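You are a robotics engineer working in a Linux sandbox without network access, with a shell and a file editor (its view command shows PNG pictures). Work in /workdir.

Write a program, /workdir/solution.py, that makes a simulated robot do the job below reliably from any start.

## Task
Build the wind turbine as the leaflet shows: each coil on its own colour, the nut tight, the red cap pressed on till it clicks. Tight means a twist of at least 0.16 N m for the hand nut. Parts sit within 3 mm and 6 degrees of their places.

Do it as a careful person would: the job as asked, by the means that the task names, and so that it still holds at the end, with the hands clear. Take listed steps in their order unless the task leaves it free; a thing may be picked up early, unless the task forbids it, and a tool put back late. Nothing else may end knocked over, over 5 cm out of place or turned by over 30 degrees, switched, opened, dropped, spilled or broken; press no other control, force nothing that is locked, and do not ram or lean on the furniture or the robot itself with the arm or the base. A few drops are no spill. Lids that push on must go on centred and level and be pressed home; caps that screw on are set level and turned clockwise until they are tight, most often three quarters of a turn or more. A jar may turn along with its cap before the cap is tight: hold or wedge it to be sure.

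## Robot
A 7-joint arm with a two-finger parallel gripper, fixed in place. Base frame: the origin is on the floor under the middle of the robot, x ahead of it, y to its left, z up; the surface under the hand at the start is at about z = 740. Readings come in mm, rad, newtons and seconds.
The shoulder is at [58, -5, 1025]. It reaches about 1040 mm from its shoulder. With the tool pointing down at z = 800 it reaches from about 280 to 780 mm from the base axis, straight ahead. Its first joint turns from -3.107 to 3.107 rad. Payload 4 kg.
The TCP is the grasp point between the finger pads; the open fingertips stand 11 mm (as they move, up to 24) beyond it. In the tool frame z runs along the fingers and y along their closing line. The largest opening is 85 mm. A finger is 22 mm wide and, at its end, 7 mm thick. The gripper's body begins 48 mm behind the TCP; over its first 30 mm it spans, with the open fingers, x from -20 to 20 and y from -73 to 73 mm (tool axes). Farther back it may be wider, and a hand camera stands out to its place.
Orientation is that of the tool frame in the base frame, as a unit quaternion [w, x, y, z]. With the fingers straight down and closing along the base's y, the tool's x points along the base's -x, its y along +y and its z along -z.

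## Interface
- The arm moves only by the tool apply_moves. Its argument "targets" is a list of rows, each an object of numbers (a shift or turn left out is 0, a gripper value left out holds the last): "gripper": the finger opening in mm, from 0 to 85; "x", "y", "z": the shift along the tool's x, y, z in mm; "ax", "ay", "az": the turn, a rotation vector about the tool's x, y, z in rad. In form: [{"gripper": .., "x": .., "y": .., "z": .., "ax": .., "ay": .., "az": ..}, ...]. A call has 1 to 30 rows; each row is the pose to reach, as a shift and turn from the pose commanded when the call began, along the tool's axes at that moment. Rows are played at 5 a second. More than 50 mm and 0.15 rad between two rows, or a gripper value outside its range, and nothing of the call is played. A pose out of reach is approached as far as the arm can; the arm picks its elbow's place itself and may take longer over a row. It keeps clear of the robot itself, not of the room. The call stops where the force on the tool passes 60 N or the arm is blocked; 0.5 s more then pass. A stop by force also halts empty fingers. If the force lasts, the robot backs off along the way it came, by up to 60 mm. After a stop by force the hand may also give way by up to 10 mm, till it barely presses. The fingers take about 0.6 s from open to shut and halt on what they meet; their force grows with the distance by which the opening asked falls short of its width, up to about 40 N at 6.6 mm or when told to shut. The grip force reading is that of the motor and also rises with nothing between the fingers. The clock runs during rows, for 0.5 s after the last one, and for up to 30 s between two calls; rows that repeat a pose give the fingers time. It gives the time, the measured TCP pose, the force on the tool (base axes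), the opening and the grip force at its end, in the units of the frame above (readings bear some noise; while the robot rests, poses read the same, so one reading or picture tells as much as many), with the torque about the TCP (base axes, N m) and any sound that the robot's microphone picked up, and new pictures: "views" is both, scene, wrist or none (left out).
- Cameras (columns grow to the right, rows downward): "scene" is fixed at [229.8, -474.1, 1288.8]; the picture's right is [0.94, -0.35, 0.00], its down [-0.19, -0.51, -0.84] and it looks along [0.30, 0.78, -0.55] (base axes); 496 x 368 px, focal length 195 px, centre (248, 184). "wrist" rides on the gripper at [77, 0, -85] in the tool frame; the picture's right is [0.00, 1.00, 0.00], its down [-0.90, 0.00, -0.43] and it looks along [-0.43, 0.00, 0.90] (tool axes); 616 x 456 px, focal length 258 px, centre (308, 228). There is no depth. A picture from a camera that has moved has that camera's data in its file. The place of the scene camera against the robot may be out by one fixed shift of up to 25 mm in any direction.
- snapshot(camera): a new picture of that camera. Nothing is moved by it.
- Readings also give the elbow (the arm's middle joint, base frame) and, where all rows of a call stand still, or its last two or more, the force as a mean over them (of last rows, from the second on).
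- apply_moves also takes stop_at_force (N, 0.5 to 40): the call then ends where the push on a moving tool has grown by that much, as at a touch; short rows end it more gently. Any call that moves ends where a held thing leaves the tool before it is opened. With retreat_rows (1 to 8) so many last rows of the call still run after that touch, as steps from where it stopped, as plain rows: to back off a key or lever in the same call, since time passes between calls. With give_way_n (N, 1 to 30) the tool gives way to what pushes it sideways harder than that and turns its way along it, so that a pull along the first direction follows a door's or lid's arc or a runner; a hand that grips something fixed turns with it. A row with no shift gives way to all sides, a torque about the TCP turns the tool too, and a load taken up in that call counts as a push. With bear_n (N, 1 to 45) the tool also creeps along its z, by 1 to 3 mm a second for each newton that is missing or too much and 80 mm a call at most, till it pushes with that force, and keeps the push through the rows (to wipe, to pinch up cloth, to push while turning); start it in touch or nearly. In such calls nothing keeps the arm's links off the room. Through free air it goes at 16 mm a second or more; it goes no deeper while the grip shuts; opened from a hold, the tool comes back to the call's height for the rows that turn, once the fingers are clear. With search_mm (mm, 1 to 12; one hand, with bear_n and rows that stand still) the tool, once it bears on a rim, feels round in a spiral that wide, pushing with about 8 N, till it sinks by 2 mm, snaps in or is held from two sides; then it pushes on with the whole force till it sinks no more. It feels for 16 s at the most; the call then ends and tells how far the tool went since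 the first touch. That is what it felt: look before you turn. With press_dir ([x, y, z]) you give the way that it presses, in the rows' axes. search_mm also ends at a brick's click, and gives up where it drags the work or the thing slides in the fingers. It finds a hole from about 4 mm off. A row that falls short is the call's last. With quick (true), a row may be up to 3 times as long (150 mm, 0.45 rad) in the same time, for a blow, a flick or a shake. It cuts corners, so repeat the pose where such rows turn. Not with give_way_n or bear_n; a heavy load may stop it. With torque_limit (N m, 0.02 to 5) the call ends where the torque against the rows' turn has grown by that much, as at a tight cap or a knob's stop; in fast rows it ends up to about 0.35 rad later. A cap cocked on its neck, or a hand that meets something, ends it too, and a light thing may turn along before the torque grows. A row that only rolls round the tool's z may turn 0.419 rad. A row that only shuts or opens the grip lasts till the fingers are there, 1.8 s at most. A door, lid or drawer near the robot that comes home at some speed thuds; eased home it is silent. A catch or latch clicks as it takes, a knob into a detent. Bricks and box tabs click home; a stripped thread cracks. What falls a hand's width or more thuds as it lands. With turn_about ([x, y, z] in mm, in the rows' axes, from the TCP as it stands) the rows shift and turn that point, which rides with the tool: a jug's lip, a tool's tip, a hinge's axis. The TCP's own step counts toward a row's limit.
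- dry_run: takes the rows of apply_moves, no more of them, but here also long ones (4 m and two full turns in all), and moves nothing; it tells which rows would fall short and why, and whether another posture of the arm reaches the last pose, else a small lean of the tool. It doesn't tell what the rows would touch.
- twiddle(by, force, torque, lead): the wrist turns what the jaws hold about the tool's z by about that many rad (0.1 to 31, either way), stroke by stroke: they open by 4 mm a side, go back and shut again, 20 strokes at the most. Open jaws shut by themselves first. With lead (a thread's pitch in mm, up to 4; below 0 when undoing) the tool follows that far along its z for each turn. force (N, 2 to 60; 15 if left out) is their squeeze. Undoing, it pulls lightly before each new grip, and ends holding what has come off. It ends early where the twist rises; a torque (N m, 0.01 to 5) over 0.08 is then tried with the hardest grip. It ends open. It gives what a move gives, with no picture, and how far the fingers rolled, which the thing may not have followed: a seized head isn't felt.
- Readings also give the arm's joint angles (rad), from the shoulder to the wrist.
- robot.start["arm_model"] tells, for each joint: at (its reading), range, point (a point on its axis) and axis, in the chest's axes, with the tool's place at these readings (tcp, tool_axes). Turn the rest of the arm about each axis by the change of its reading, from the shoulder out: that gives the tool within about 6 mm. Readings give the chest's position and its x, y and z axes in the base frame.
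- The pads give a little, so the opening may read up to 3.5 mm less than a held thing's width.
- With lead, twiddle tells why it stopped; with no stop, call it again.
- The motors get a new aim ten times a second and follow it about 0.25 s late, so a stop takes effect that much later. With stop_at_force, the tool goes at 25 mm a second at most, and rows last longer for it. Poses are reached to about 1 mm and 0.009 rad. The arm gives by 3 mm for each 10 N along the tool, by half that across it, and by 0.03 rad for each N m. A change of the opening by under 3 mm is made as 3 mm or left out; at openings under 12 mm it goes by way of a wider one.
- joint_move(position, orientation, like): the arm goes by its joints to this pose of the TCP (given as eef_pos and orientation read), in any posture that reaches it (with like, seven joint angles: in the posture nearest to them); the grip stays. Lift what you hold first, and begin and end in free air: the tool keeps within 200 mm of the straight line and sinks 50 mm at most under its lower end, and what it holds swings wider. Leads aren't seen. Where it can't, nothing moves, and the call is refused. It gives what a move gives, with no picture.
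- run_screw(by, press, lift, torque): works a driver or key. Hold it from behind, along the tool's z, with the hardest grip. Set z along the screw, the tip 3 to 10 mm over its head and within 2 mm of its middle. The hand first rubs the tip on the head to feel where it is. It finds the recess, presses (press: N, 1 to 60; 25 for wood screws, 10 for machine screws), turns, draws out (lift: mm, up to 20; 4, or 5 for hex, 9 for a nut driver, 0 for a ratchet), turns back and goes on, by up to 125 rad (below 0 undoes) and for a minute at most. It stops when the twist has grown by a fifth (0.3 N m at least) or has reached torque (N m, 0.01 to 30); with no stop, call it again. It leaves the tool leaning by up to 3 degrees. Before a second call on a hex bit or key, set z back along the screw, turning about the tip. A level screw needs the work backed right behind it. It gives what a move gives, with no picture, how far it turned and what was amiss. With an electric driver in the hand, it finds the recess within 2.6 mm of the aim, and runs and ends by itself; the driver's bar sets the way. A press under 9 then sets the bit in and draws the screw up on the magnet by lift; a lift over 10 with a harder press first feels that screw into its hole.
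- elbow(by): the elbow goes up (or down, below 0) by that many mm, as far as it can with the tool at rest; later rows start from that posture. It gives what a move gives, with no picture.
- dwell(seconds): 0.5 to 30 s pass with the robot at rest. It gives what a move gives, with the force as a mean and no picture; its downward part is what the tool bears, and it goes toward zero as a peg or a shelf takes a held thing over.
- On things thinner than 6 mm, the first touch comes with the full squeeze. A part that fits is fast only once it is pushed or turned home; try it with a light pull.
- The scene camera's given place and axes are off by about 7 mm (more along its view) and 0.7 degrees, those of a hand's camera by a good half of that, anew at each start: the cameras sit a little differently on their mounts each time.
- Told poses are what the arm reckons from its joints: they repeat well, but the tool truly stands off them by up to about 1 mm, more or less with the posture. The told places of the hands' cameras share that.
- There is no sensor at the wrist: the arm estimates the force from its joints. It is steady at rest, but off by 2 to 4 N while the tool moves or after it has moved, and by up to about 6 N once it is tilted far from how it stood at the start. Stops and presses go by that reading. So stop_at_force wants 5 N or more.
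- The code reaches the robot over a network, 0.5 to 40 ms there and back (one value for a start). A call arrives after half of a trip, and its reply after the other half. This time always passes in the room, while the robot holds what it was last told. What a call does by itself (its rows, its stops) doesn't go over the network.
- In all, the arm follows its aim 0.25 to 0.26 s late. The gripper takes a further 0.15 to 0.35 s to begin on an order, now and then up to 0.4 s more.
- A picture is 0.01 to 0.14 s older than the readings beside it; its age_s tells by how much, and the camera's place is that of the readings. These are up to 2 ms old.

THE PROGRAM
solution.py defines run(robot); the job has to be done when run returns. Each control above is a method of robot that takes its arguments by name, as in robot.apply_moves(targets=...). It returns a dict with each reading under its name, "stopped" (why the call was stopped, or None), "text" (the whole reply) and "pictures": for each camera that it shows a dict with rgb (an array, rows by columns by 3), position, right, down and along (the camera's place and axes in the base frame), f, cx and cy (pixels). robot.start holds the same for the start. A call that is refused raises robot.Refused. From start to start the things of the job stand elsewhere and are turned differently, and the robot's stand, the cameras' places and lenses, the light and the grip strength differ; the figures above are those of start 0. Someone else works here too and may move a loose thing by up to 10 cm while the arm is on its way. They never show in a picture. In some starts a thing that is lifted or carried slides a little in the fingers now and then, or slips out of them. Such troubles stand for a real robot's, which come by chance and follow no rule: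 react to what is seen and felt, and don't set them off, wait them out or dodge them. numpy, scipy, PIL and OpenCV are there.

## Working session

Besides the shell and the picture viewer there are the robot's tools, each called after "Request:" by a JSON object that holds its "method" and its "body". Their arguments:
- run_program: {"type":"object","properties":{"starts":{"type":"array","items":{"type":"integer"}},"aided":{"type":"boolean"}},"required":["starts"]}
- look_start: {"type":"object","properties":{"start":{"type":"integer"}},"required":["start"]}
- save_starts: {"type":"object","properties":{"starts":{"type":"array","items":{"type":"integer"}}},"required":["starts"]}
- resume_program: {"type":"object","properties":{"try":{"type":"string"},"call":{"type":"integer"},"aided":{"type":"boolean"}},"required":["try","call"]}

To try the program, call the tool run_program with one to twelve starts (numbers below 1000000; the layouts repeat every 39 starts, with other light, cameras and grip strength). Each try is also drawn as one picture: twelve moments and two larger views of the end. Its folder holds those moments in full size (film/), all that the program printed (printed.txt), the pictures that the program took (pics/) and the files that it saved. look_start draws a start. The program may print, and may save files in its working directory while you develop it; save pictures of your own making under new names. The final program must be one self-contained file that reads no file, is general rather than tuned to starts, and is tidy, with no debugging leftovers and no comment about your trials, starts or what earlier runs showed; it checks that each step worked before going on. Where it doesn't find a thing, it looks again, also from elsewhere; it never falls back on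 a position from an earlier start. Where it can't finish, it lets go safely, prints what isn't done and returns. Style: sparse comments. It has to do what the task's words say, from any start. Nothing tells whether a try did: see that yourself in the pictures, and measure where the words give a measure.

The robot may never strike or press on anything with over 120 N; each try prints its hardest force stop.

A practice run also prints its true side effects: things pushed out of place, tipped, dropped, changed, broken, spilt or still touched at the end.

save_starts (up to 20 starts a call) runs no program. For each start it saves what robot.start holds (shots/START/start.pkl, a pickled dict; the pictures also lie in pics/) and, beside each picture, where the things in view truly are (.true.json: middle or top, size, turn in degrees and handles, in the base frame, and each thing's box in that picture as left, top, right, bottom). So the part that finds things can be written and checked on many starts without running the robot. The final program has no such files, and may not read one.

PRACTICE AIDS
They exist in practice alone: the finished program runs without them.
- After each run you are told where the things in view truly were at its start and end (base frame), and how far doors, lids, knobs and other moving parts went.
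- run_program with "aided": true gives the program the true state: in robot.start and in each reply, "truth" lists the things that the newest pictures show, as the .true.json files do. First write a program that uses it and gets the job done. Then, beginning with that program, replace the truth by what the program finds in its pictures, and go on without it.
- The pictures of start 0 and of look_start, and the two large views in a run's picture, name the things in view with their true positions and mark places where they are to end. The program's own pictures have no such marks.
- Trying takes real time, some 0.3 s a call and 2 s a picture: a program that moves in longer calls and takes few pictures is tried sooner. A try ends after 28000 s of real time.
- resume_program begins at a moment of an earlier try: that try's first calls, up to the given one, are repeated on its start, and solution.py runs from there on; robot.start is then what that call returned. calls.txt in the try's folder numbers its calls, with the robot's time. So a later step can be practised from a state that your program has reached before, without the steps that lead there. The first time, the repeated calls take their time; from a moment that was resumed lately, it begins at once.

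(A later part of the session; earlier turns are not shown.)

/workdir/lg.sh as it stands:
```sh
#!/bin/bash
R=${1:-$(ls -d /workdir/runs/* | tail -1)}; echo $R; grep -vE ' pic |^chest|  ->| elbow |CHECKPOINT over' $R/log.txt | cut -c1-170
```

```bash
cd /workdir; cat src/f_build.py src/z_debug.py; cat lib.py
```

```text
# ---------------------------------------------------------------- building

TABLE, PITCH, SWING = 740.0, 1.25, 155 * DEG
SURVEY = [(366, y) for y in (-300, -50, 200, 450)] + [(586, y) for y in (450, 200, -50, -300)]
LEANS = {"scoop": (0, 18, -18), "nut": (0,), "cap": (0,), "bush": (0, 35), "bearing": (35,),
         **{c + " coil": (0, 18, -18, 35, -35) for c in COLOURS}}


class Builder:
    def __init__(self, robot):
        self.arm, self.bench = Arm(robot), Bench(TABLE)
        self.mount, self.gains = np.zeros(6), np.ones(3)
        self.held = self.in_hand = self.grasp = None

    # ---- getting about and looking

    def travel(self, goal, opening=None):
        self.arm.mind_elbow()
        spheres = hand_spheres(round(max(opening or 0, self.arm.opening)))
        if self.held:
            hull = self.held.shape.spheres()
            spheres = np.vstack([spheres, np.c_[carry(self.in_hand, hull[:, :3]), hull[:, 3]]])
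        poses = self.bench.route(self.arm.aim, goal, spheres, self.bench.besides(self.held))
        log("travel", len(poses), "rows to", to_state(goal) / [1, DEG, 1, DEG, DEG])  #dbg
        if not self.arm.play(poses, opening):
            raise Trouble("the arm was held up on its way")

    def look(self):
        picture = self.arm.picture()
        view = View(picture, self.arm.opening, self.mount, self.gains)
        self.arm.adopt(view.tool)
        if self.held:
            self.held.pose = view.tool @ self.in_hand
        keep(self, view, picture)  #dbg
        return view

    def overview(self):
        views = []
        for x, y in SURVEY:
            self.travel(frame([x, y, self.bench.table + 300], attitude(0, -25 * DEG)), 85)
            views.append(self.look())
        return views

    def viewpoint(self, points, yaw, lean):
        """A free pose with the given attitude that shows the points from near by."""
        centre, ticks = points.mean(0), np.arange(-200, 201, 25)
        places = np.array([(x, y, z) for x in ticks for y in ticks for z in (105, 135, 170)]) + centre
        tools = np.tile(frame(centre, attitude(yaw + azimuth(centre), lean)), (len(places), 1, 1))
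        tools[:, :3, 3] = places
        lenses = tools @ LENS
        local = (points - lenses[:, None, :3, 3]) @ lenses[:, :3, :3]
        u, v = np.moveaxis(local[..., :2] / local[..., 2:].clip(1), -1, 0)
        score = ((abs(u) < 1.05) & (v > -0.8) & (v < 0.15)).mean(1) - np.linalg.norm(local, axis=-1).mean(1) / 400
        best = tools[np.argsort(-score)[:150]]
        free = self.bench.clearance(best, hand_spheres(85), self.bench.things) > 22
        free &= lowest(best, hand_spheres(85)) > self.bench.table + CRUISE
        free &= posture(best[:, :3, 3], best[:, :3, :3])[1] > 0.12
        return best[free][0] if free.any() else None

    def get_ready(self):
        arm, bench = self.arm, self.bench
        arm.rise(TABLE + 340 - arm.aim[2, 3])
        arm.line(frame(SHOULDER + polar(370, azimuth(arm.aim[:3, 3]), 85), arm.aim[:3, :3]))
        arm.elbow_up(frame([400, -200, TABLE + 360], attitude(0, 0)))
        views = self.overview()
        self.gains = white_balance(views, TABLE)
        for view in views:
            view.tint(self.gains)
        chart = Chart(views, TABLE)
        bench.things = chart.find({"base": 1}, [], least=0.2)
        if not bench.things:
            raise Trouble("the base was not found")
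        base = bench.things[0]
        base.built = True
        near = chart.best_views(base.at, 5)
        self.adjust(views, near, 0.0)
        chart = Chart(views, TABLE)
        bench.things += chart.find({k: 1 for k in KIT if k.endswith("disc")}, bench.things)
        bench.set_clutter(*chart.clutter(bench.things))
        seats = carry(base.pose, polar(75, np.arange(12) * 30 * DEG, BASE_TOP))
        for yaw, lean in ((0, -25), (90, 0), (140, 30), (150, 0), (-90, 0), (-140, 30)):
            tool = self.viewpoint(seats, yaw * DEG, lean * DEG)
            if tool is not None:
                self.travel(tool, 85)
                near.append(self.look())
        self.adjust(views + near, near, 1.0)
        bench.table = base.at[2]
        chart = Chart(views, bench.table)
        bench.things = [base] + chart.find({**KIT, "base": 0}, [base])
        bench.set_clutter(*chart.clutter(bench.things))
        if chart.stub_behind(base):
            base.pose = base.pose @ flat([0, 0, 0], np.pi)
        for t in bench.things:  #dbg
            log("  ", t.kind, t.at, round(yaw_of(t.pose) / DEG, 1), round(getattr(t, "merit", 0), 2))  #dbg

    def adjust(self, views, near, height_freedom):
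        base = self.bench.things[0]
        self.mount, base.pose, error = calibrate(near, base.pose, [], self.mount, height_freedom)
        log("calibrated", self.mount, base.at, yaw_of(base.pose) / DEG, error, len(near))  #dbg
        for view in views:
            view.remount(self.mount)

    def sight(self, part, views, span):
        """Updates where a loose part stands."""
        others = self.bench.besides(part)
        guess = search(views, part.shape, part.pose, others, span, 4 * DEG if part.shape.period else 0)
        fit = refine(views, part.shape, guess, others, reaches=(2, 1.5))
        log("   sight", part.kind, pose_error(fit.pose, part.pose), round(fit.quality, 2), fit.count)  #dbg
        if fit.quality < 0.5:
            raise Trouble(f"the {part.kind} is not where it was")
        part.pose = fit.pose

    def track(self, view):
        """Updates where the built stack stands, from its topmost plate."""
        stack = self.bench.stack()
        plate = [t for t in stack if t.shape.radius > 80][-1]
        others = self.bench.besides(plate)
        fit = refine([view], plate.shape, plate.pose, others, (2, 2, 1, 0, 0, 0.05))
        log("   track", plate.kind, pose_error(fit.pose, plate.pose), round(fit.quality, 2), fit.count)  #dbg
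        if fit.quality < 0.45 or fit.count < 25:
            return False
        change = fit.pose @ inv(plate.pose)
        for thing in stack:
            thing.pose = change @ thing.pose
        return True

    # ---- taking and setting down

    def choose(self, seats):
        """The part, grasp and seat that leave the most room."""
        bench, kind, options = self.bench, seats[0].kind, []
        for grasp in grasps(kind, LEANS.get(kind, (35,))):
            places = []
            for seat in seats:
                offsets = twins(SHAPES[kind], seat.offset)
                costs = bench.rate_places(seat.parent.pose @ offsets @ grasp.hold, grasp, seat, None)
                places.append((costs.min(), seat._replace(offset=offsets[costs.argmin()])))
            place_cost, seat = min(places, key=lambda p: p[0])
            for part in bench.loose(kind) if np.isfinite(place_cost) else ():
                tools = twins(part.shape, part.pose) @ grasp.hold
                costs = bench.rate_picks(tools, grasp.opening, part)
                options.append((grasp.cost + place_cost + costs.min(), part, grasp, tools[costs.argmin()], seat))
        best = min(options, key=lambda o: o[0], default=[np.inf])
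        log("choose", kind, round(best[0], 1), sum(np.isfinite(o[0]) for o in options), "options")  #dbg
        return best[1:] if np.isfinite(best[0]) else None

    def pick(self, part, grasp, tool):
        arm = self.arm
        part.pose = tool @ inv(grasp.hold)
        self.travel(raised(tool, CRUISE), grasp.opening)
        views = [self.look()]
        self.sight(part, views, 6)
        arm.line(raised(part.pose @ grasp.hold, 30), rest=1)
        self.sight(part, views + [self.look()], 1)
        if not arm.line(part.pose @ grasp.hold, 4, stop_at_force=8):
            raise Trouble(f"the fingers met something beside the {part.kind}")
        arm.grip(max(grasp.width - 8, 0))
        log("   grip", arm.opening, arm.reply["grip_force"], arm.force)  #dbg
        if not -4 < arm.opening - grasp.width < 2.5:
            raise Trouble(f"the {part.kind} is not between the fingers")
        self.held, self.grasp, self.in_hand = part, grasp, inv(grasp.hold)
        view = self.look()
        fit = refine([view], part.shape, part.pose, self.bench.besides(part), (1, 1, 0.5, 0, 0, 0.05))
        log("   taken", pose_error(inv(view.tool) @ fit.pose, self.in_hand), round(fit.quality, 2), fit.count)  #dbg
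        if fit.quality > 0.5:
            self.in_hand = inv(view.tool) @ fit.pose
        if not arm.rise(CRUISE, step=18):
            raise Trouble(f"the {part.kind} did not come up")

    def check_hold(self, view):
        part = self.held
        fit = refine([view], part.shape, part.pose, (), (1, 1, 1, 0.02, 0.02, 0.02))
        log("   hold", pose_error(inv(view.tool) @ fit.pose, self.in_hand), round(fit.quality, 2), fit.count, self.arm.opening)  #dbg

    def goal(self, seat):
        return seat.parent.pose @ seat.offset @ inv(self.in_hand)

    def place(self, seat):
        arm, part = self.arm, self.held
        entry = self.bench.entry_height(seat)
        self.travel(raised(self.goal(seat), entry))
        view = self.look()
        self.check_hold(view)
        self.track(view)
        checkpoint(self, "over the seat of " + part.kind)  #dbg
        arm.line(raised(self.goal(seat), entry - 6))
        goal = self.goal(seat)
        arm.line(raised(goal, -0.5), 2.5 if entry < 50 else 4, stop_at_force=8)
        left = arm.pose[2, 3] - goal[2, 3]
        log("   down", left, arm.force, arm.reply["wrist_torque"], pose_error(arm.pose, goal))  #dbg
        if part.kind == "nut":
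            self.screw(left)
        elif part.kind == "cap":
            self.press()
        elif left > 1.5:
            self.check_hold(self.look())  #dbg
            raise Trouble(f"the {part.kind} did not go down")
        self.release(seat)

    def roll(self, by, opening, sink, **options):
        """Sets the grip, then turns the hand clockwise about the shaft; tells how far it turned."""
        arm = self.arm
        start, before = raised(arm.aim, -sink), to_state(arm.aim)[3]
        n = int(abs(by) / 0.41) + 1
        turns = [start @ flat([0, 0, 0], by * k / n) for k in range(n + 1)]
        done = arm.play([arm.aim] + turns[not sink:], opening, **options)
        log("   roll", round(by, 2), done, round(before - to_state(arm.pose)[3], 2), arm.pose[:3, 3], arm.force, arm.reply["wrist_torque"], arm.opening, np.round(arm.reply["joint angles"], 1))  #dbg
        return before - to_state(arm.pose)[3], done

    def screw(self, left):
        arm, turned, width = self.arm, 0.0, self.grasp.width
        for _ in range(12):
            by = to_state(arm.aim)[3] + SWING
            angle, done = self.roll(by, width - 8, PITCH * by / (2 * np.pi), torque_limit=0.3)
            turned += angle
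            log("   turned", turned / 2 / np.pi)  #dbg
            if not done:
                break
            self.roll(-2 * SWING, width + 9, 0)
        self.look()  #dbg
        log([(t["name"], t["centre"], t["yaw"]) for t in arm.reply["truth"] if t["name"] in ("hand nut", "turbine base", "cover disc")])  #dbg
        checkpoint(self, "run down")  #dbg
        arm.settle(arm.robot.twiddle(by=3, lead=PITCH, torque=0.25, force=20))
        log(arm.reply["text"][-300:], {k: v for k, v in arm.reply.items() if k not in ("text", "truth", "pictures")})  #dbg
        self.look()  #dbg
        log([(t["name"], t["centre"], t["yaw"]) for t in arm.reply["truth"] if t["name"] in ("hand nut", "turbine base", "cover disc")])  #dbg

    def press(self):
        arm = self.arm
        for force in (15, 28, 42):
            arm.play([arm.aim] * 5, bear_n=force)
            arm.aim = arm.pose.copy()
            log("   press", force, arm.pose[:3, 3], arm.force, arm.reply["text"][-250:].replace("\n", " | "), list(arm.reply))  #dbg
            if "click" in arm.reply["text"]:
                break
        arm.rise(np.linalg.norm(arm.force) * 0.3)

    def release(self, seat):
        arm, part = self.arm, self.held
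        arm.grip(self.grasp.width + 8)
        part.pose, part.built, self.held = seat.parent.pose @ seat.offset, True, None
        self.bench.things.append(self.bench.things.pop(self.bench.things.index(part)))
        arm.line(backed(arm.aim, 70) if on_shaft(part.kind) else raised(arm.aim, 50), 15)
        view = self.look()
        fit = refine([view], part.shape, part.pose, self.bench.besides(part), (2, 2, 1, 0, 0, 0.05))
        log("   placed", part.kind, pose_error(fit.pose, part.pose), round(fit.quality, 2), fit.count)  #dbg

    def install(self, seats):
        if self.held:  #dbg
            seat = seats[0]  #dbg
            o = min(twins(self.held.shape, seat.offset), key=lambda o: abs(wrap(yaw_of(seat.parent.pose @ o) - yaw_of(self.held.pose))))  #dbg
            return self.place(seat._replace(offset=o))  #dbg
        plan = self.choose(seats)
        if plan is None:
            raise Trouble(f"no way to bring a {seats[0].kind} to its place")
        part, grasp, tool, seat = plan
        self.pick(part, grasp, tool)
        self.place(seat)

    # ---- the leaflet's steps

    def open_seats(self):
        """The seats that the leaflet's current step still has to fill."""
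        stack = self.bench.stack()
        base, plates = stack[0], [t for t in stack if t.shape.radius > 80]
        count = lambda kind: sum(t.kind == kind for t in stack)

        def vacant(seats):
            return [s for s in seats if not any(
                t.kind == s.kind and np.linalg.norm(t.at - (s.parent.pose @ s.offset)[:3, 3]) < 10 for t in stack)]

        for colour in COLOURS:
            coils = vacant([Seat(colour + " coil", base, flat(seat_offset(k)))
                            for k in range(6) if COLOURS[k % 3] == colour])
            if coils:
                return coils
        if not count("bearing"):
            return [Seat("bearing", base, flat(UP * 28))]
        plate = plates[-1]
        if plate is base:
            return [Seat("magnet disc", base, flat(UP * 40, -90 * DEG))]
        if plate.kind != "cover disc":
            pegs, top = plate.shape.pegs, plate.shape.thickness
            scoops = vacant([Seat("scoop", plate, flat(polar(49, a + pegs, top), a + pegs)) for a in THIRDS])
            above = "pegged disc" if plate.kind == "magnet disc" else "cover disc"
            return scoops or [Seat(above, plate, flat(UP * (top + SCOOP_HEIGHT), pegs))]
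        for kind, height in (("bearing", 23), ("bush", 35), ("nut", 47), ("cap", 63)):
            if count(kind) < KIT[kind]:
                return [Seat(kind, plate, flat(UP * height))]
        return []

    def build(self):
        if not resumed(self):  #dbg
            pass  #dbg
        if self.bench.things == []:
            self.get_ready()
        while seats := self.open_seats():
            checkpoint(self, "before " + seats[0].kind)  #dbg
            self.install(seats)


def run(robot):
    builder = Builder(robot)
    try:
        builder.build()
    except Trouble as trouble:
        log("TROUBLE", trouble)  #dbg
        print("Not done:", trouble)


# ---- development tail
import glob, os, pickle, time
from PIL import Image
np.set_printoptions(suppress=True, precision=2, linewidth=220)
_T0 = time.time()
_CALLS = [0, 0.0]


def log(*a):
    with open("log.txt", "a") as f:
        print(f"[{_CALLS[0]} {_CALLS[1]:.0f}s {time.time() - _T0:.0f}r]", *a, file=f)


def pose_error(a, b):
    return np.r_[a[:3, 3] - b[:3, 3], rotvec(a[:3, :3] @ b[:3, :3].T) / DEG].round(2).tolist()


class Spy:
    def __init__(self, robot):
        self._r, self.start, self.last = robot, robot.start, robot.start

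    def __getattr__(self, name):
        f = getattr(self._r, name)
        if not callable(f) or isinstance(f, type):
            return f

        def call(**k):
            _CALLS[0] += 1
            r = self.last = f(**k)
            _CALLS[1] = r.get("clock", _CALLS[1])
            with open("replies.txt", "a") as o:
                print(_CALLS[0], name, {a: (len(b) if a == "targets" else b) for a, b in k.items()}, r["text"].replace("\n", " | "), file=o)
            return r
        return call


def dump(b):
    T = b.bench.things
    return dict(things=[(t.kind, t.pose.copy(), t.built) for t in T], table=b.bench.table, clutter=None if b.bench.clutter is None else b.bench.clutter.data.astype(np.float32),
                bare=None if b.bench.bare is None else np.packbits(b.bench.bare), mount=b.mount, gains=b.gains, aim=b.arm.aim, bias=b.arm.bias, calls=_CALLS[0],
                held=None if b.held is None else (T.index(b.held), b.in_hand, tuple(b.grasp)))


def restore(b, d):
    b.bench = Bench(d["table"])
    for k, p, built in d["things"]:
        t = Thing(k, p); t.built = built; b.bench.things.append(t)
    b.bench.clutter = cKDTree(d["clutter"]); b.bench.bare = np.unpackbits(d["bare"]).reshape(CELLS) > 0
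    b.mount, b.gains = d["mount"], d["gains"]
    b.arm.aim, b.arm.bias = d["aim"], d["bias"]
    if d["held"]:
        b.held, b.in_hand, b.grasp = b.bench.things[d["held"][0]], d["held"][1], Grasp(*d["held"][2])


def _key(r):
    return "/workdir/states/%.1f_%.0f_%.0f_%.0f.pkl" % (r["clock"], *r["eef_pos"])


def checkpoint(b, what):
    log("CHECKPOINT", what)
    pickle.dump(dump(b), open(_key(b.arm.robot.last), "wb"))


def keep(b, view, picture):
    d = dict(picture={k: v for k, v in picture.items() if k != "rgb"}, opening=view.opening, mount=b.mount, gains=b.gains,
             things=[(t.kind, t.pose.copy(), t.built) for t in b.bench.things], truth=b.arm.reply.get("truth"),
             held=None if b.held is None else (b.bench.things.index(b.held), b.in_hand),
             png=cv2.imencode(".png", picture["rgb"])[1])
    pickle.dump(d, open("view%04d.pkl" % _CALLS[0], "wb"))


def resumed(b):
    r = b.arm.robot.start
    if r["clock"] < 1:
        return False
    files = glob.glob("/workdir/states/*.pkl")
    f = min(files, key=lambda f: np.abs(np.array(list(map(float, os.path.basename(f)[:-4].split("_")))) - [r["clock"], *r["eef_pos"]]).sum())
    d = pickle.load(open(f, "rb"))
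    restore(b, d); _CALLS[0] = d["calls"]
    log("resumed from", f, r["clock"], r["eef_pos"])
    return True


_run = run


def run(robot):
    try:
        _run(Spy(robot))
    except BaseException:
        import traceback
        log(traceback.format_exc())
        raise
import pickle,sys,time,os,glob
exec(''.join(open(f'/workdir/src/{n}.py').read()+'\n' for n in ('a_geom','b_parts','c_vision','c2_survey','d_arm','e_plan','f_build','z_debug')))
def log(*a): print(*a)
class Dummy: pass
def load_state(f):
    b=Builder.__new__(Builder); b.arm=Dummy(); b.held=None; restore(b,pickle.load(open(f,'rb'))); return b
def load_view(run,n):
    d=pickle.load(open(f'/workdir/runs/{run}/view{n:04d}.pkl','rb'))
    p=dict(d['picture'],rgb=cv2.imdecode(d['png'],1)); v=View(p,d['opening'],d['mount'],d['gains']); v.raw=p['rgb']
    T=[]
    for k,P,bu in d['things']:
        t=Thing(k,P); t.built=bu; T.append(t)
    return v,T,d
def overlay(v,things,others=None,box=None,k=2):
    im=cv2.resize(v.raw,None,fx=k,fy=k,interpolation=cv2.INTER_CUBIC)
    for t in things:
        pts,_,_,_=v.edges(t.shape,t.pose,[o for o in (others or things) if o is not t])
        for u in (v.project(carry(t.pose,pts))+.5)*k-.5: cv2.circle(im,tuple((u*16).astype(int).tolist()),12,(0,255,0),-1,cv2.LINE_AA,4)
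    if box: im=im[box[1]*k:box[3]*k,box[0]*k:box[2]*k]
    return im
def show(ims,cols=2,name='v/a.png'):
    h=max(i.shape[0] for i in ims); w=max(i.shape[1] for i in ims)
    ims=[np.pad(i,((0,h-i.shape[0]),(0,w-i.shape[1]),(0,0))) for i in ims]
    while len(ims)%cols: ims.append(ims[0]*0)
    Image.fromarray(np.vstack([np.hstack(ims[i:i+cols]) for i in range(0,len(ims),cols)])).save('/workdir/'+name)
```

```bash
cd /workdir; ls runs/015_start3 runs/015_start3/film start0/pics; ./lg.sh runs/013_start3 | head -150; nproc; free -g
```

```text
runs/015_start3:
calls.txt
film
film.png
log.txt
pics
printed.txt
replies.txt
solution.py
view0347.pkl
view0365.pkl
view0367.pkl
view0370.pkl
view0373.pkl
view0375.pkl
view0378.pkl
view0381.pkl
view0390.pkl

runs/015_start3/film:
00_709s.png
01_709s.png
02_746s.png
03_746s.png
04_746s.png
05_790s.png
06_790s.png
07_833s.png
08_833s.png
09_833s.png
10_852s.png
11_852s.png

start0/pics:
000_scene.json
000_scene.png
000_wrist.json
000_wrist.png
runs/013_start3
[188 0s 521r] resumed from /workdir/states/387.4_624_199_898.pkl 387.4 [624.3, 198.6, 898.0]
[188 0s 521r] CHECKPOINT before scoop
[188 0s 523r] choose scoop 6.7 82 options
[188 0s 523r] travel 22 rows to [435.09 -18.3  882.98 -86.26  -0.  ]
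[190 395s 533r]    sight scoop [-0.01, 0.11, 0.0, 0.0, 0.0, -0.23] 0.79 116
[192 397s 536r]    sight scoop [-0.08, -0.08, 0.0, 0.0, 0.0, 0.12] 0.77 210
[194 401s 541r]    grip 5.9 39.0 [-0.4 -0.3  0.9]
[195 402s 543r]    taken [0.25, -0.1, 0.05, 0.0, -0.0, -0.22] 0.65 55
[196 403s 547r] travel 39 rows to [495.77  18.21 872.72 119.33  -0.  ]
[199 414s 568r]    hold [0.43, -0.04, -0.07, 0.18, 0.03, -0.23] 0.91 56 5.9
[199 414s 569r]    track magnet disc [0.04, -0.02, -0.16, 0.0, 0.0, -0.01] 0.87 73
[201 417s 577r]    down -0.2716733166415679 [ 0.  -2.4  4.3] [0.34, 0.13, 0.16] [-0.46, -0.25, -0.27, -0.02, -0.16, -0.02]
[204 421s 585r]    placed scoop [-0.74, -0.23, 0.37, 0.0, 0.0, 0.17] 0.89 106
[204 421s 585r] CHECKPOINT before scoop
[204 421s 586r] choose scoop 7.4 63 options
[205 424s 589r] travel 40 rows to [ 407.5     2.07  882.98 -118.77   -0.  ]
[208 434s 600r]    sight scoop [-0.01, -0.37, 0.0, 0.0, 0.0, -0.38] 0.79 117
[210 436s 602r]    sight scoop [0.05, 0.02, 0.0, 0.0, 0.0, 0.16] 0.76 211
[212 440s 607r]    grip 5.9 39.4 [ 1.3 -0.9  2.2]
[213 441s 609r]    taken [0.31, -0.14, 0.1, 0.0, 0.0, -1.27] 0.73 55
[215 444s 615r] travel 9 rows to [ 563.13    9.67  872.61 -113.2     0.  ]
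[217 448s 621r]    hold [0.29, -0.09, 0.01, 0.08, -0.03, -0.2] 0.88 55 5.9
[217 448s 621r]    track magnet disc [-0.06, 0.25, -0.03, 0.0, 0.0, -0.01] 0.79 73
[219 451s 628r]    down 0.20294418015168958 [0.5 0.  3.2] [-0.13, 0.02, 0.07] [0.14, 0.08, 0.2, -0.15, 0.07, -0.11]
[222 454s 636r]    placed scoop [0.04, 0.0, 0.42, 0.0, 0.0, 0.03] 0.83 108
[222 454s 636r] CHECKPOINT before pegged disc
[222 454s 636r] choose pegged disc 8.0 4 options
[222 454s 636r] travel 9 rows to [557.72 -10.47 859.03 -83.6   35.  ]
[224 458s 640r]    sight pegged disc [0.26, -0.36, 0.0, 0.0, 0.0, -0.12] 1.0 140
[226 460s 643r]    sight pegged disc [-0.0, -0.14, 0.0, -0.0, -0.0, 0.02] 0.97 293
[228 464s 649r]    grip 26.0 39.9 [0.9 0.2 0.7]
[229 465s 651r]    taken [0.52, 0.28, -0.63, -0.07, -0.0, -0.1] 1.0 142
[230 467s 656r] travel 34 rows to [ 552.8    16.47 1033.31   73.15   35.  ]
[233 477s 677r]    hold [-0.0, 0.01, -0.06, 0.03, 0.02, -0.0] 0.93 141 26.0
[233 477s 677r]    track magnet disc [-0.8, 0.17, -0.03, 0.0, 0.0, 0.17] 0.91 44
[236 486s 745r]    down 0.06332714384620886 [ 1.  -3.5  0.3] [0.1, -0.1, -0.09] [0.94, 0.32, 0.06, -0.24, -0.02, -0.27]
[239 490s 760r]    placed pegged disc [0.66, 0.47, 0.37, 0.0, 0.0, 0.01] 0.96 100
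[239 490s 760r] CHECKPOINT before scoop
[239 490s 761r] choose scoop 5.3 72 options
[240 492s 764r] travel 21 rows to [445.97 -32.78 882.98  23.42  -0.  ]
[242 498s 770r]    sight scoop [0.34, 0.08, 0.0, 0.0, 0.0, 0.58] 0.93 113
[244 500s 773r]    sight scoop [0.03, -0.22, 0.0, 0.0, 0.0, -0.26] 0.9 207
[246 504s 778r]    grip 5.9 38.9 [ 0.6 -2.1  1.3]
[247 505s 780r]    taken [-0.21, 0.04, 0.01, -0.0, 0.0, 0.53] 0.95 63
[248 507s 784r] travel 19 rows to [ 541.58   21.48  937.46 -111.04    0.  ]
[250 512s 796r]    hold [-0.31, -0.03, 0.0, 0.03, -0.5, -0.04] 0.85 63 5.9
[250 512s 796r]    track pegged disc [0.35, -0.24, 0.35, 0.0, 0.0, 0.01] 1.0 63
[252 515s 802r]    down -0.37761383098904844 [ 0.8 -0.7  1. ] [0.16, -0.05, -0.01] [0.13, -0.14, -0.38, 0.19, -0.06, 0.18]
[255 519s 809r]    placed scoop [-0.01, -0.36, -0.18, 0.0, 0.0, 0.72] 0.9 48
[255 519s 809r] CHECKPOINT before scoop
[255 519s 810r] choose scoop 7.8 55 options
[255 519s 810r] travel 15 rows to [355.9  -14.61 882.98 -63.79  -0.  ]
[257 524s 817r]    sight scoop [0.19, 0.16, 0.0, 0.0, 0.0, -0.25] 0.83 115
[259 527s 820r]    sight scoop [-0.05, -0.07, 0.0, 0.0, 0.0, 0.19] 0.81 210
[261 530s 824r]    grip 5.9 39.9 [0.8 0.1 0.1]
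[262 531s 826r]    taken [0.43, 0.45, 0.09, -0.0, -0.0, -0.05] 0.83 62
[263 533s 829r] travel 13 rows to [603.42  14.17 937.89 -44.3   -0.  ]
[265 537s 837r]    hold [-0.14, 0.14, 0.22, -0.12, -0.22, -0.13] 0.98 63 5.9
[265 537s 837r]    track pegged disc [0.9, -0.16, 0.21, 0.0, 0.0, -0.08] 0.81 69
[267 540s 849r]    down 0.08197086132895492 [ 0.3 -1.8  3. ] [0.16, -0.01, -0.04] [0.43, 0.29, 0.08, -0.39, 0.13, 0.08]
[270 544s 863r]    placed scoop [0.1, 0.06, -0.22, 0.0, 0.0, 0.24] 0.9 29
[270 544s 863r] CHECKPOINT before scoop
[270 544s 864r] choose scoop 8.6 23 options
[270 544s 864r] travel 29 rows to [326.02   3.52 882.98 132.3   -0.  ]
[272 552s 874r]    sight scoop [0.07, -0.04, 0.0, 0.0, 0.0, 0.78] 0.86 112
[274 554s 877r]    sight scoop [-0.05, 0.12, 0.0, 0.0, 0.0, -0.29] 0.85 207
[276 558s 882r]    grip 5.9 39.2 [ 0.9 -1.7  1.2]
[277 559s 885r]    taken [0.05, 0.05, 0.08, 0.0, -0.0, 0.36] 0.88 63
[278 560s 888r] travel 18 rows to [511.57  11.58 938.09  18.61  -0.  ]
[280 565s 898r]    hold [-0.18, -0.04, 0.27, 0.23, -0.31, 0.08] 0.76 63 5.9
[280 565s 898r]    track pegged disc [-0.61, 0.17, 0.06, 0.0, 0.0, 0.18] 1.0 45
[282 568s 908r]    down -0.5615406774435314 [0.4 0.1 3.6] [0.01, 0.06, 0.18] [0.07, 0.28, -0.56, 0.02, -0.18, 0.12]
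[285 572s 917r]    placed scoop [0.23, 0.23, -0.14, 0.0, 0.0, 0.41] 0.92 59
[285 572s 917r] CHECKPOINT before cover disc
[285 572s 917r] choose cover disc 6.9 5 options
[285 572s 917r] travel 24 rows to [ 752.49   51.67  859.03 -145.62   35.  ]
[287 579s 924r]    sight cover disc [0.68, 1.0, 0.0, 0.0, 0.0, -0.14] 1.0 142
[289 581s 927r]    sight cover disc [0.06, -0.06, 0.0, 0.0, 0.0, -0.01] 0.98 296
[291 585s 932r]    grip 25.2 40.6 [2.3 0.6 0.6]
[292 586s 934r]    taken [-0.11, 0.21, -0.03, -0.27, 0.0, -0.38] 0.96 135
[293 588s 938r] travel 19 rows to [ 550.95   14.9  1034.03  -90.36   35.  ]
[295 594s 950r]    hold [-0.2, 0.17, -0.3, 0.09, -0.31, -0.08] 0.8 135 25.2
[295 594s 950r]    track pegged disc [0.0, 0.0, 0.0, 0.0, 0.0, 0.0] 0.0 6
[297 599s 981r]    down -0.25113266695132097 [ 1.1 -2.1  0.4] [0.44, 0.25, 0.1] [0.75, 0.03, -0.25, -0.08, 0.01, 0.24]
[300 603s 1000r]    placed cover disc [0.97, -0.89, 0.61, 0.0, 0.0, 0.18] 0.79 116
[300 603s 1000r] CHECKPOINT before bearing
[300 603s 1000r] choose bearing 11.3 1 options
[300 603s 1003r] travel 39 rows to [584.34  58.27 850.79  71.73  35.  ]
[303 616s 1020r]    sight bearing [0.09, 1.75, 0.0, 0.0, 0.0, 0.0] 1.0 56
[305 619s 1023r]    sight bearing [-0.12, 0.03, 0.0, 0.0, 0.0, 0.0] 0.96 112
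[307 623s 1028r]    grip 29.1 40.5 [-0.4 -1.1  1.7]
[308 624s 1030r]    taken [0.15, 0.3, 0.08, -0.0, 0.0, -0.0] 0.92 56
[309 625s 1037r] travel 45 rows to [ 545.55   15.15 1026.03 -135.14   35.  ]
[312 640s 1063r]    hold [-0.03, 0.04, 0.33, -0.03, 0.5, 0.02] 0.93 56 29.1
[312 640s 1063r]    track cover disc [0.45, 0.12, 0.09, 0.0, 0.0, 0.26] 0.99 76
[314 644s 1106r]    down 0.2914027856119219 [-1.7 -4.7  4.7] [0.23, 0.24, 0.31] [-0.33, -1.11, 0.29, 0.07, 0.08, 0.04]
[317 648s 1131r]    placed bearing [-0.01, -0.38, -0.25, 0.0, 0.0, -0.0] 0.98 44
[317 648s 1131r] CHECKPOINT before bush
[317 648s 1131r] choose bush 8.1 2 options
[317 648s 1131r] travel 44 rows to [395.81  29.77 849.21 130.23  -0.  ]
[320 660s 1142r]    sight bush [-0.46, 0.27, 0.0, 0.0, 0.0, 0.0] 0.82 63
[322 662s 1145r]    sight bush [-0.15, -0.0, 0.0, 0.0, 0.0, 0.0] 0.77 126
[324 666s 1150r]    grip 21.3 39.8 [ 0.8 -1.4  1.3]
[325 667s 1152r]    taken [-0.02, 0.43, -0.01, 0.0, -0.0, -0.0] 0.59 41
[327 670s 1159r] travel 45 rows to [ 551.61   15.71 1024.39 -135.43    0.  ]
[330 682s 1183r]    hold [-0.2, 0.17, -0.09, 0.15, 0.03, -0.0] 0.36 41 21.3
[330 682s 1183r]    track cover disc [-0.11, 0.04, -0.49, 0.0, 0.0, -0.0] 1.0 70
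[332 687s 1207r]    down -0.15137725323938866 [ 0.9 -2.2  1. ] [0.26, 0.16, -0.08] [-0.35, -0.5, -0.15, 0.04, -0.1, -0.15]
[335 690s 1219r]    placed bush [0.15, 0.45, -0.01, 0.0, 0.0, -0.0] 0.52 36
[335 690s 1219r] CHECKPOINT before nut
[335 690s 1219r] choose nut 4.0 1 options
[335 690s 1219r] travel 17 rows to [632.52 -34.41 848.6   34.41  -0.  ]
[337 695s 1226r]    sight nut [-0.5, 0.05, 0.0, 0.0, 0.0, 0.0] 0.86 57
[339 697s 1229r]    sight nut [0.03, 0.02, 0.0, 0.0, 0.0, 0.0] 0.72 114
[341 702s 1235r]    grip 31.1 39.9 [-0.5 -0.4  1.5]
[342 703s 1237r]    taken [-0.26, 0.32, -0.05, 0.0, 0.0, -0.0] 0.49 33
[343 704s 1241r] travel 20 rows to [ 551.23   15.75 1023.3  -135.47   -0.  ]
[345 710s 1251r]    hold [-0.82, 0.15, 0.07, -0.01, 0.33, -0.0] 0.53 34 31.1
[345 710s 1251r]    track cover disc [0.14, 0.1, -0.1, 0.0, 0.0, 0.0] 1.0 67
[347 714s 1281r] SHORT stopped in row 13: the force on the tool changed by as much as was asked; the commanded pose now lies on the row's line, as far along as the tool g
[347 714s 1281r]    down 8.14534409910641 [ 1.3 -1.   0.9] [0.22, -0.23, 0.1] [0.07, -0.15, 8.15, 0.0, -0.08, -0.0]
[348 714s 1294r]    hold [-0.37, 0.22, -0.13, 0.03, 0.02, -0.0] 0.8 33 31.1
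[348 714s 1294r] TROUBLE the nut did not go down
2
               total        used        free      shared  buff/cache   available
Mem:               3           0           3           0           0           3
Swap:              0           0           0
```

View /workdir/start0/pics/000_scene.png

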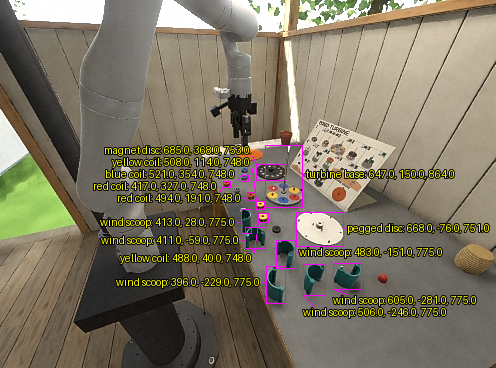

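```bash
cd /workdir; for d in runs/008_*; do echo $d; ls -l --time-style=full-iso $d | awk '{print $7,$9}' | head -8; done; cat t1.py; ls shots; ls shots/5; cat runs/009_start3/log.txt | head -60
```

```text
runs/008_start1
 
00:00:00.000000000 calls.txt
18:05:53.272315333 film
00:00:00.000000000 film.png
18:05:45.645707778 pics
18:05:45.656315333 printed.txt
18:04:55.302890422 solution.py
18:05:45.692315333 survey.pkl
runs/008_start13
 
00:00:00.000000000 calls.txt
18:05:58.176315333 film
00:00:00.000000000 film.png
18:05:50.344183555 pics
18:05:50.360315333 printed.txt
18:04:57.445193813 solution.py
18:05:50.384315333 survey.pkl
runs/008_start2
 
00:00:00.000000000 calls.txt
18:05:31.117605619 film
00:00:00.000000000 film.png
18:05:23.379958408 pics
18:05:23.392315333 printed.txt
18:04:21.875052775 solution.py
18:05:23.400315333 survey.pkl
runs/008_start4
 
00:00:00.000000000 calls.txt
18:05:33.292315333 film
00:00:00.000000000 film.png
18:05:26.753690617 pics
18:05:26.764315333 printed.txt
18:04:22.312751061 solution.py
18:05:26.772315333 survey.pkl
runs/008_start6
 
00:00:00.000000000 calls.txt
18:05:28.772315333 film
00:00:00.000000000 film.png
18:05:20.705727782 pics
18:05:20.720315333 printed.txt
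18:04:22.628321562 solution.py
18:05:20.728315333 survey.pkl
runs/008_start8
 
00:00:00.000000000 calls.txt
18:05:26.532315333 film
00:00:00.000000000 film.png
18:05:18.259716720 pics
18:05:18.280315333 printed.txt
18:04:21.675561326 solution.py
18:05:18.356315333 survey.pkl
from lib import *
M=[]
for s in (1,2,4,6,8,13):
    out,truth=pickle.load(open(f'runs/008_start{s}/survey.pkl','rb')); t0=time.time()
    vs=[View(c,o,np.zeros(6),np.ones(3)) for c,o in out]; g=white_balance(vs,740)
    vs=[View(c,o,np.zeros(6),g) for c,o in out]
    ch=Chart(vs,740); th=ch.find(KIT,[])
    print(s,len(th),[round(float(t.merit),2) for t in th],round(time.time()-t0))
    cl,bare=ch.clutter(th)
    im=np.nan_to_num(np.dstack([ch.layer('light',8)]*3)).clip(0,230).astype(np.uint8); im[...,1][bare]+=20
    for t in th:
        for c in t.cylinders(): cv2.circle(im,tuple(((c[1::-1]-CORNER[::-1])/CELL).astype(int).tolist()),int(c[2]/CELL),(255,0,0),1)
    for c in cl: cv2.circle(im,tuple(((c[1::-1]-CORNER[::-1])/CELL).astype(int).tolist()),2,(0,0,255),-1)
    M.append(cv2.resize(im[::-1,::-1],None,fx=.5,fy=.5,interpolation=cv2.INTER_AREA))
Image.fromarray(np.vstack([np.hstack(M[i:i+2]) for i in (0,2,4)]).astype(np.uint8)).save('v/a.png')
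0
1
10
11
12
13
14
15
16
17
18
19
2
3
4
5
6
7
8
9
pics
start.pkl
[3 8s 8r] travel 5 rows to [ 428.53  -44.43 1040.     44.43  -25.  ]
[5 10s 12r]    pic [1.28, 0.15, -0.35, -0.02, -0.02, 0.19] q [-1.1  0.1 -0.   1.8 -0.4  1.   1.3] F [0.2 2.4 0.5]
[5 10s 12r] travel 10 rows to [ 310.06   -9.28 1040.      9.28  -25.  ]
[7 15s 17r]    pic [-0.11, 0.39, 1.11, 0.28, -0.08, 0.08] q [-0.3 -0.3  0.   2.2 -0.2  0.8  0.4] F [ 0.6 -1.3  0.2]
[7 15s 17r] travel 9 rows to [ 365.56   33.17 1040.    -33.17  -25.  ]
[9 18s 21r]    pic [0.9, 0.01, 0.01, -0.21, -0.08, 0.0] q [-0.2 -0.1 -1.   2.   0.3  0.9 -1. ] F [ 0.  -1.4 -0.3]
[9 18s 21r] elbow [-0.2  -0.06 -0.98  2.01  0.34  0.88 -0.96] [29.9, -2.0, 1445.1]
[10 19s 22r] SHORT None clock: 19.3 | eef_pos: [366.6, 200.2, 1040.2] | orientation: [0.002, 0.976, 0.0, 0.217] | ft_force: [-0.1, -1.5, -0.2] | wrist_torque: [0.13, -0.03, -0.02] | grip_width: 85.1 | grip_force: 0.0 | joint angles: [-0.201, -0.058, -0.979, 2.007, 0.34, 0.878, -0.963] | elbow: [29.9, -2.0, 1445.1] | out of reach, approached
[10 19s 22r]   -> [-0.2  -0.06 -0.98  2.01  0.34  0.88 -0.96] [29.9, -2.0, 1445.1] [0. 0. 0.]
[10 19s 22r] travel 9 rows to [ 544.18   55.78 1040.    -55.78  -25.  ]
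[12 22s 26r]    pic [0.18, -0.46, 0.07, 0.04, 0.03, -0.11] q [ 0.7  0.6 -0.9  1.4  0.9  1.4 -1.7] F [ 0.6 -0.2 -0.9]
[12 22s 26r] elbow [ 0.69  0.59 -0.88  1.38  0.9   1.4  -1.66] [242.0, 140.0, 1377.1]
[13 24s 27r] SHORT None clock: 24.5 | eef_pos: [366.0, 449.7, 1040.2] | orientation: [-0.001, 0.976, -0.001, 0.216] | ft_force: [2.0, 0.5, -1.2] | wrist_torque: [-0.36, 0.09, -0.04] | grip_width: 85.1 | grip_force: 0.1 | joint angles: [0.995, 0.464, -0.318, 1.395, 0.595, 1.223, -1.459] | elbow: [165.9, 153.0, 1401.9] | out of reach, approac
[13 24s 27r]   -> [ 1.    0.46 -0.32  1.4   0.6   1.22 -1.46] [165.9, 153.0, 1401.9] [0. 0. 0.]
[13 24s 28r] travel 8 rows to [ 692.23   40.55 1040.    -40.55  -25.  ]
[15 28s 32r]    pic [0.65, -0.53, 0.19, 0.11, 0.05, -0.11] q [ 0.7  0.8 -0.3  0.9  0.6  1.3 -1. ] F [ 0.3 -0.7  1.8]
[15 28s 32r] travel 9 rows to [ 562.74   20.82 1040.    -20.82  -25.  ]
[17 31s 36r]    pic [0.64, 0.44, -0.34, 0.09, 0.0, -0.1] q [ 0.2  0.4 -0.3  1.5  0.4  0.9 -0.7] F [ 0.7 -0.7 -0.6]
[17 31s 36r] travel 9 rows to [ 528.37   -5.43 1040.      5.43  -25.  ]
[19 34s 40r]    pic [0.18, -0.17, 0.94, -0.02, -0.02, 0.06] q [-0.4  0.3 -0.4  1.7  0.1  0.8  0. ] F [-2.  -0.9 -0.1]
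[19 34s 40r] elbow [-0.4   0.27 -0.35  1.67  0.08  0.78  0.04] [160.0, -48.9, 1431.0]
[20 35s 42r] SHORT None clock: 35.1 | eef_pos: [585.7, -49.8, 1041.1] | orientation: [-0.001, 0.976, 0.0, 0.216] | ft_force: [-1.9, -1.0, -0.1] | wrist_torque: [-0.02, -0.22, 0.07] | grip_width: 85.1 | grip_force: 0.2 | joint angles: [-0.403, 0.272, -0.353, 1.674, 0.082, 0.777, 0.038] | elbow: [160.0, -48.9, 1431.0] | out of reach, approach
[20 35s 42r]   -> [-0.4   0.27 -0.35  1.67  0.08  0.78  0.04] [160.0, -48.9, 1431.0] [0. 0. 0.]
[20 35s 42r] travel 9 rows to [ 605.54  -29.7  1040.     29.7   -25.  ]
[22 38s 46r]    pic [0.63, -0.12, 0.7, -0.27, -0.1, 0.19] q [-0.9  0.5 -0.4  1.3 -0.1  1.   0.6] F [-0.6  0.4 -0.3]
[22 38s 50r] calibrated [ 3.16  1.32  0.31  0.14  0.5  -0.11] [588.55 147.15 740.  ] -0.09402827376847102 0.2505110257841663 5
[22 38s 58r] elbow [-0.88  0.5  -0.38  1.34 -0.06  0.95  0.61] [183.0, -159.1, 1394.1]
[23 52s 70r] SHORT None clock: 51.9 | eef_pos: [586.2, -299.8, 1040.9] | orientation: [0.001, 0.976, 0.002, 0.217] | ft_force: [-0.7, -0.6, -2.2] | wrist_torque: [-0.2, -0.47, 0.1] | grip_width: 85.1 | grip_force: 0.1 | joint angles: [-0.709, 0.476, -0.091, 1.349, -0.258, 0.974, 0.747] | elbow: [201.8, -129.0, 1398.9] | out of reach, approa
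[23 52s 70r]   -> [-0.71  0.48 -0.09  1.35 -0.26  0.97  0.75] [201.8, -129.0, 1398.9] [0. 0. 0.]
[23 52s 70r] travel 23 rows to [494.71  29.97 928.   -14.42 -25.  ]
[25 58s 76r]    pic [0.29, -0.15, 0.13, -0.18, -0.1, -0.19] q [ 0.6  0.3 -0.   2.   0.4  0.4 -0.6] F [-0.9 -1.7 -0.6]
[25 58s 77r] travel 26 rows to [640.31  11.   893.    94.56   0.  ]
[27 65s 86r]    pic [0.1, 0.19, -0.94, 0.14, 0.16, 0.03] q [ 0.   1.  -0.5  0.9  0.4  1.4  1.4] F [ 0.6  0.8 -2.2]
[27 65s 86r] elbow [ 0.01  0.98 -0.51  0.88  0.42  1.37  1.44] [407.1, -4.0, 1262.9]
[28 66s 88r] SHORT None clock: 66.5 | eef_pos: [687.9, 122.8, 892.1] | orientation: [-0.003, 0.605, 0.796, 0.001] | ft_force: [-0.5, -0.5, -0.6] | wrist_torque: [-0.03, 0.02, -0.17] | grip_width: 85.1 | grip_force: 0.0 | joint angles: [0.147, 0.929, -0.112, 0.89, 0.087, 1.328, 1.607] | elbow: [393.9, 44.1, 1277.0] | out of reach, approached
[28 66s 88r]   -> [ 0.15  0.93 -0.11  0.89  0.09  1.33  1.61] [393.9, 44.1, 1277.0] [0. 0. 0.]
[28 66s 88r] travel 21 rows to [532.17  18.87 863.   136.68  30.  ]
[30 72s 96r]    pic [0.11, -0.02, 0.37, -0.09, -0.01, 0.36] q [0.6 0.6 0.  1.9 0.9 0.6 1.4] F [ 0.3 -0.5 -0.3]
[30 72s 96r] travel 20 rows to [629.13  23.13 863.   142.43   0.  ]
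[32 78s 103r]    pic [0.54, -0.45, -0.47, -0.04, -0.25, -0.11] q [ 0.3  0.9 -0.3  1.   0.2  1.2  2.4] F [-0.4 -2.3  0.1]
[32 78s 103r] travel 46 rows to [461.84  21.89 893.   -96.33   0.  ]
[35 90s 115r]    pic [-0.25, 0.1, 0.39, 0.09, 0.2, -0.12] q [ 0.8  0.6  0.6  1.7 -0.4  1.  -1.4] F [ 0.4 -1.2  0. ]
[35 90s 116r] elbow [ 0.76  0.56  0.58  1.7  -0.36  0.99 -1.35] [228.8, 152.1, 1378.9]
[36 91s 117r] SHORT None clock: 90.9 | eef_pos: [487.8, 172.6, 893.1] | orientation: [0.001, 0.796, -0.605, -0.002] | ft_force: [-0.2, 0.1, 0.0] | wrist_torque: [-0.15, -0.1, -0.04] | grip_width: 85.1 | grip_force: 0.1 | joint angles: [0.658, 0.538, 0.419, 1.7, -0.26, 0.962, -1.443] | elbow: [235.9, 128.9, 1385.2] | out of reach, approached 
[36 91s 117r]   -> [ 0.66  0.54  0.42  1.7  -0.26  0.96 -1.44] [235.9, 128.9, 1385.2] [0. 0. 0.]
[36 91s 117r] travel 16 rows to [ 518.16   13.64  863.   -138.08   30.  ]
[38 96s 123r]    pic [-0.53, -0.21, 0.03, 0.13, -0.21, -0.09] q [ 0.2  0.6  0.3  1.9 -1.1  0.7 -1.2] F [-0.2 -0.5 -1. ]
[38 96s 123r] calibrated [ 1.72 -0.08 -0.46  0.27  0.42 -0.12] [590.55 149.01 740.94] -0.08404860621174065 0.37875924310471953 11
[38 96s 139r]    base [590.55 149.01 740.94] -0.1 0.99
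[38 96s 139r]    cover disc [527.24 598.26 740.94] -49.0 0.92
[38 96s 139r]    pegged disc [609.   -93.4  740.94] -34.1 0.99
[38 96s 139r]    magnet disc [605.68 358.54 740.94] -43.0 0.98
[38 96s 139r]    scoop [ 439.12 -216.12  740.94] 170.6 0.81
[38 96s 139r]    scoop [ 544.32 -252.15  740.94] -162.2 0.8
[38 96s 139r]    scoop [379.21 -94.95 740.94] -78.4 0.73
[38 96s 139r]    scoop [ 448.21 -130.16  740.94] -92.6 0.65
[38 96s 139r]    scoop [367.49   1.59 740.94] -44.2 0.63
[38 96s 139r]    scoop [444.27  26.29 740.94] -104.7 0.62
[38 96s 139r]    bearing [348.43 116.95 740.94] -0.0 1.0
[38 96s 139r]    bearing [372.34 491.01 740.94] -0.0 1.0
```

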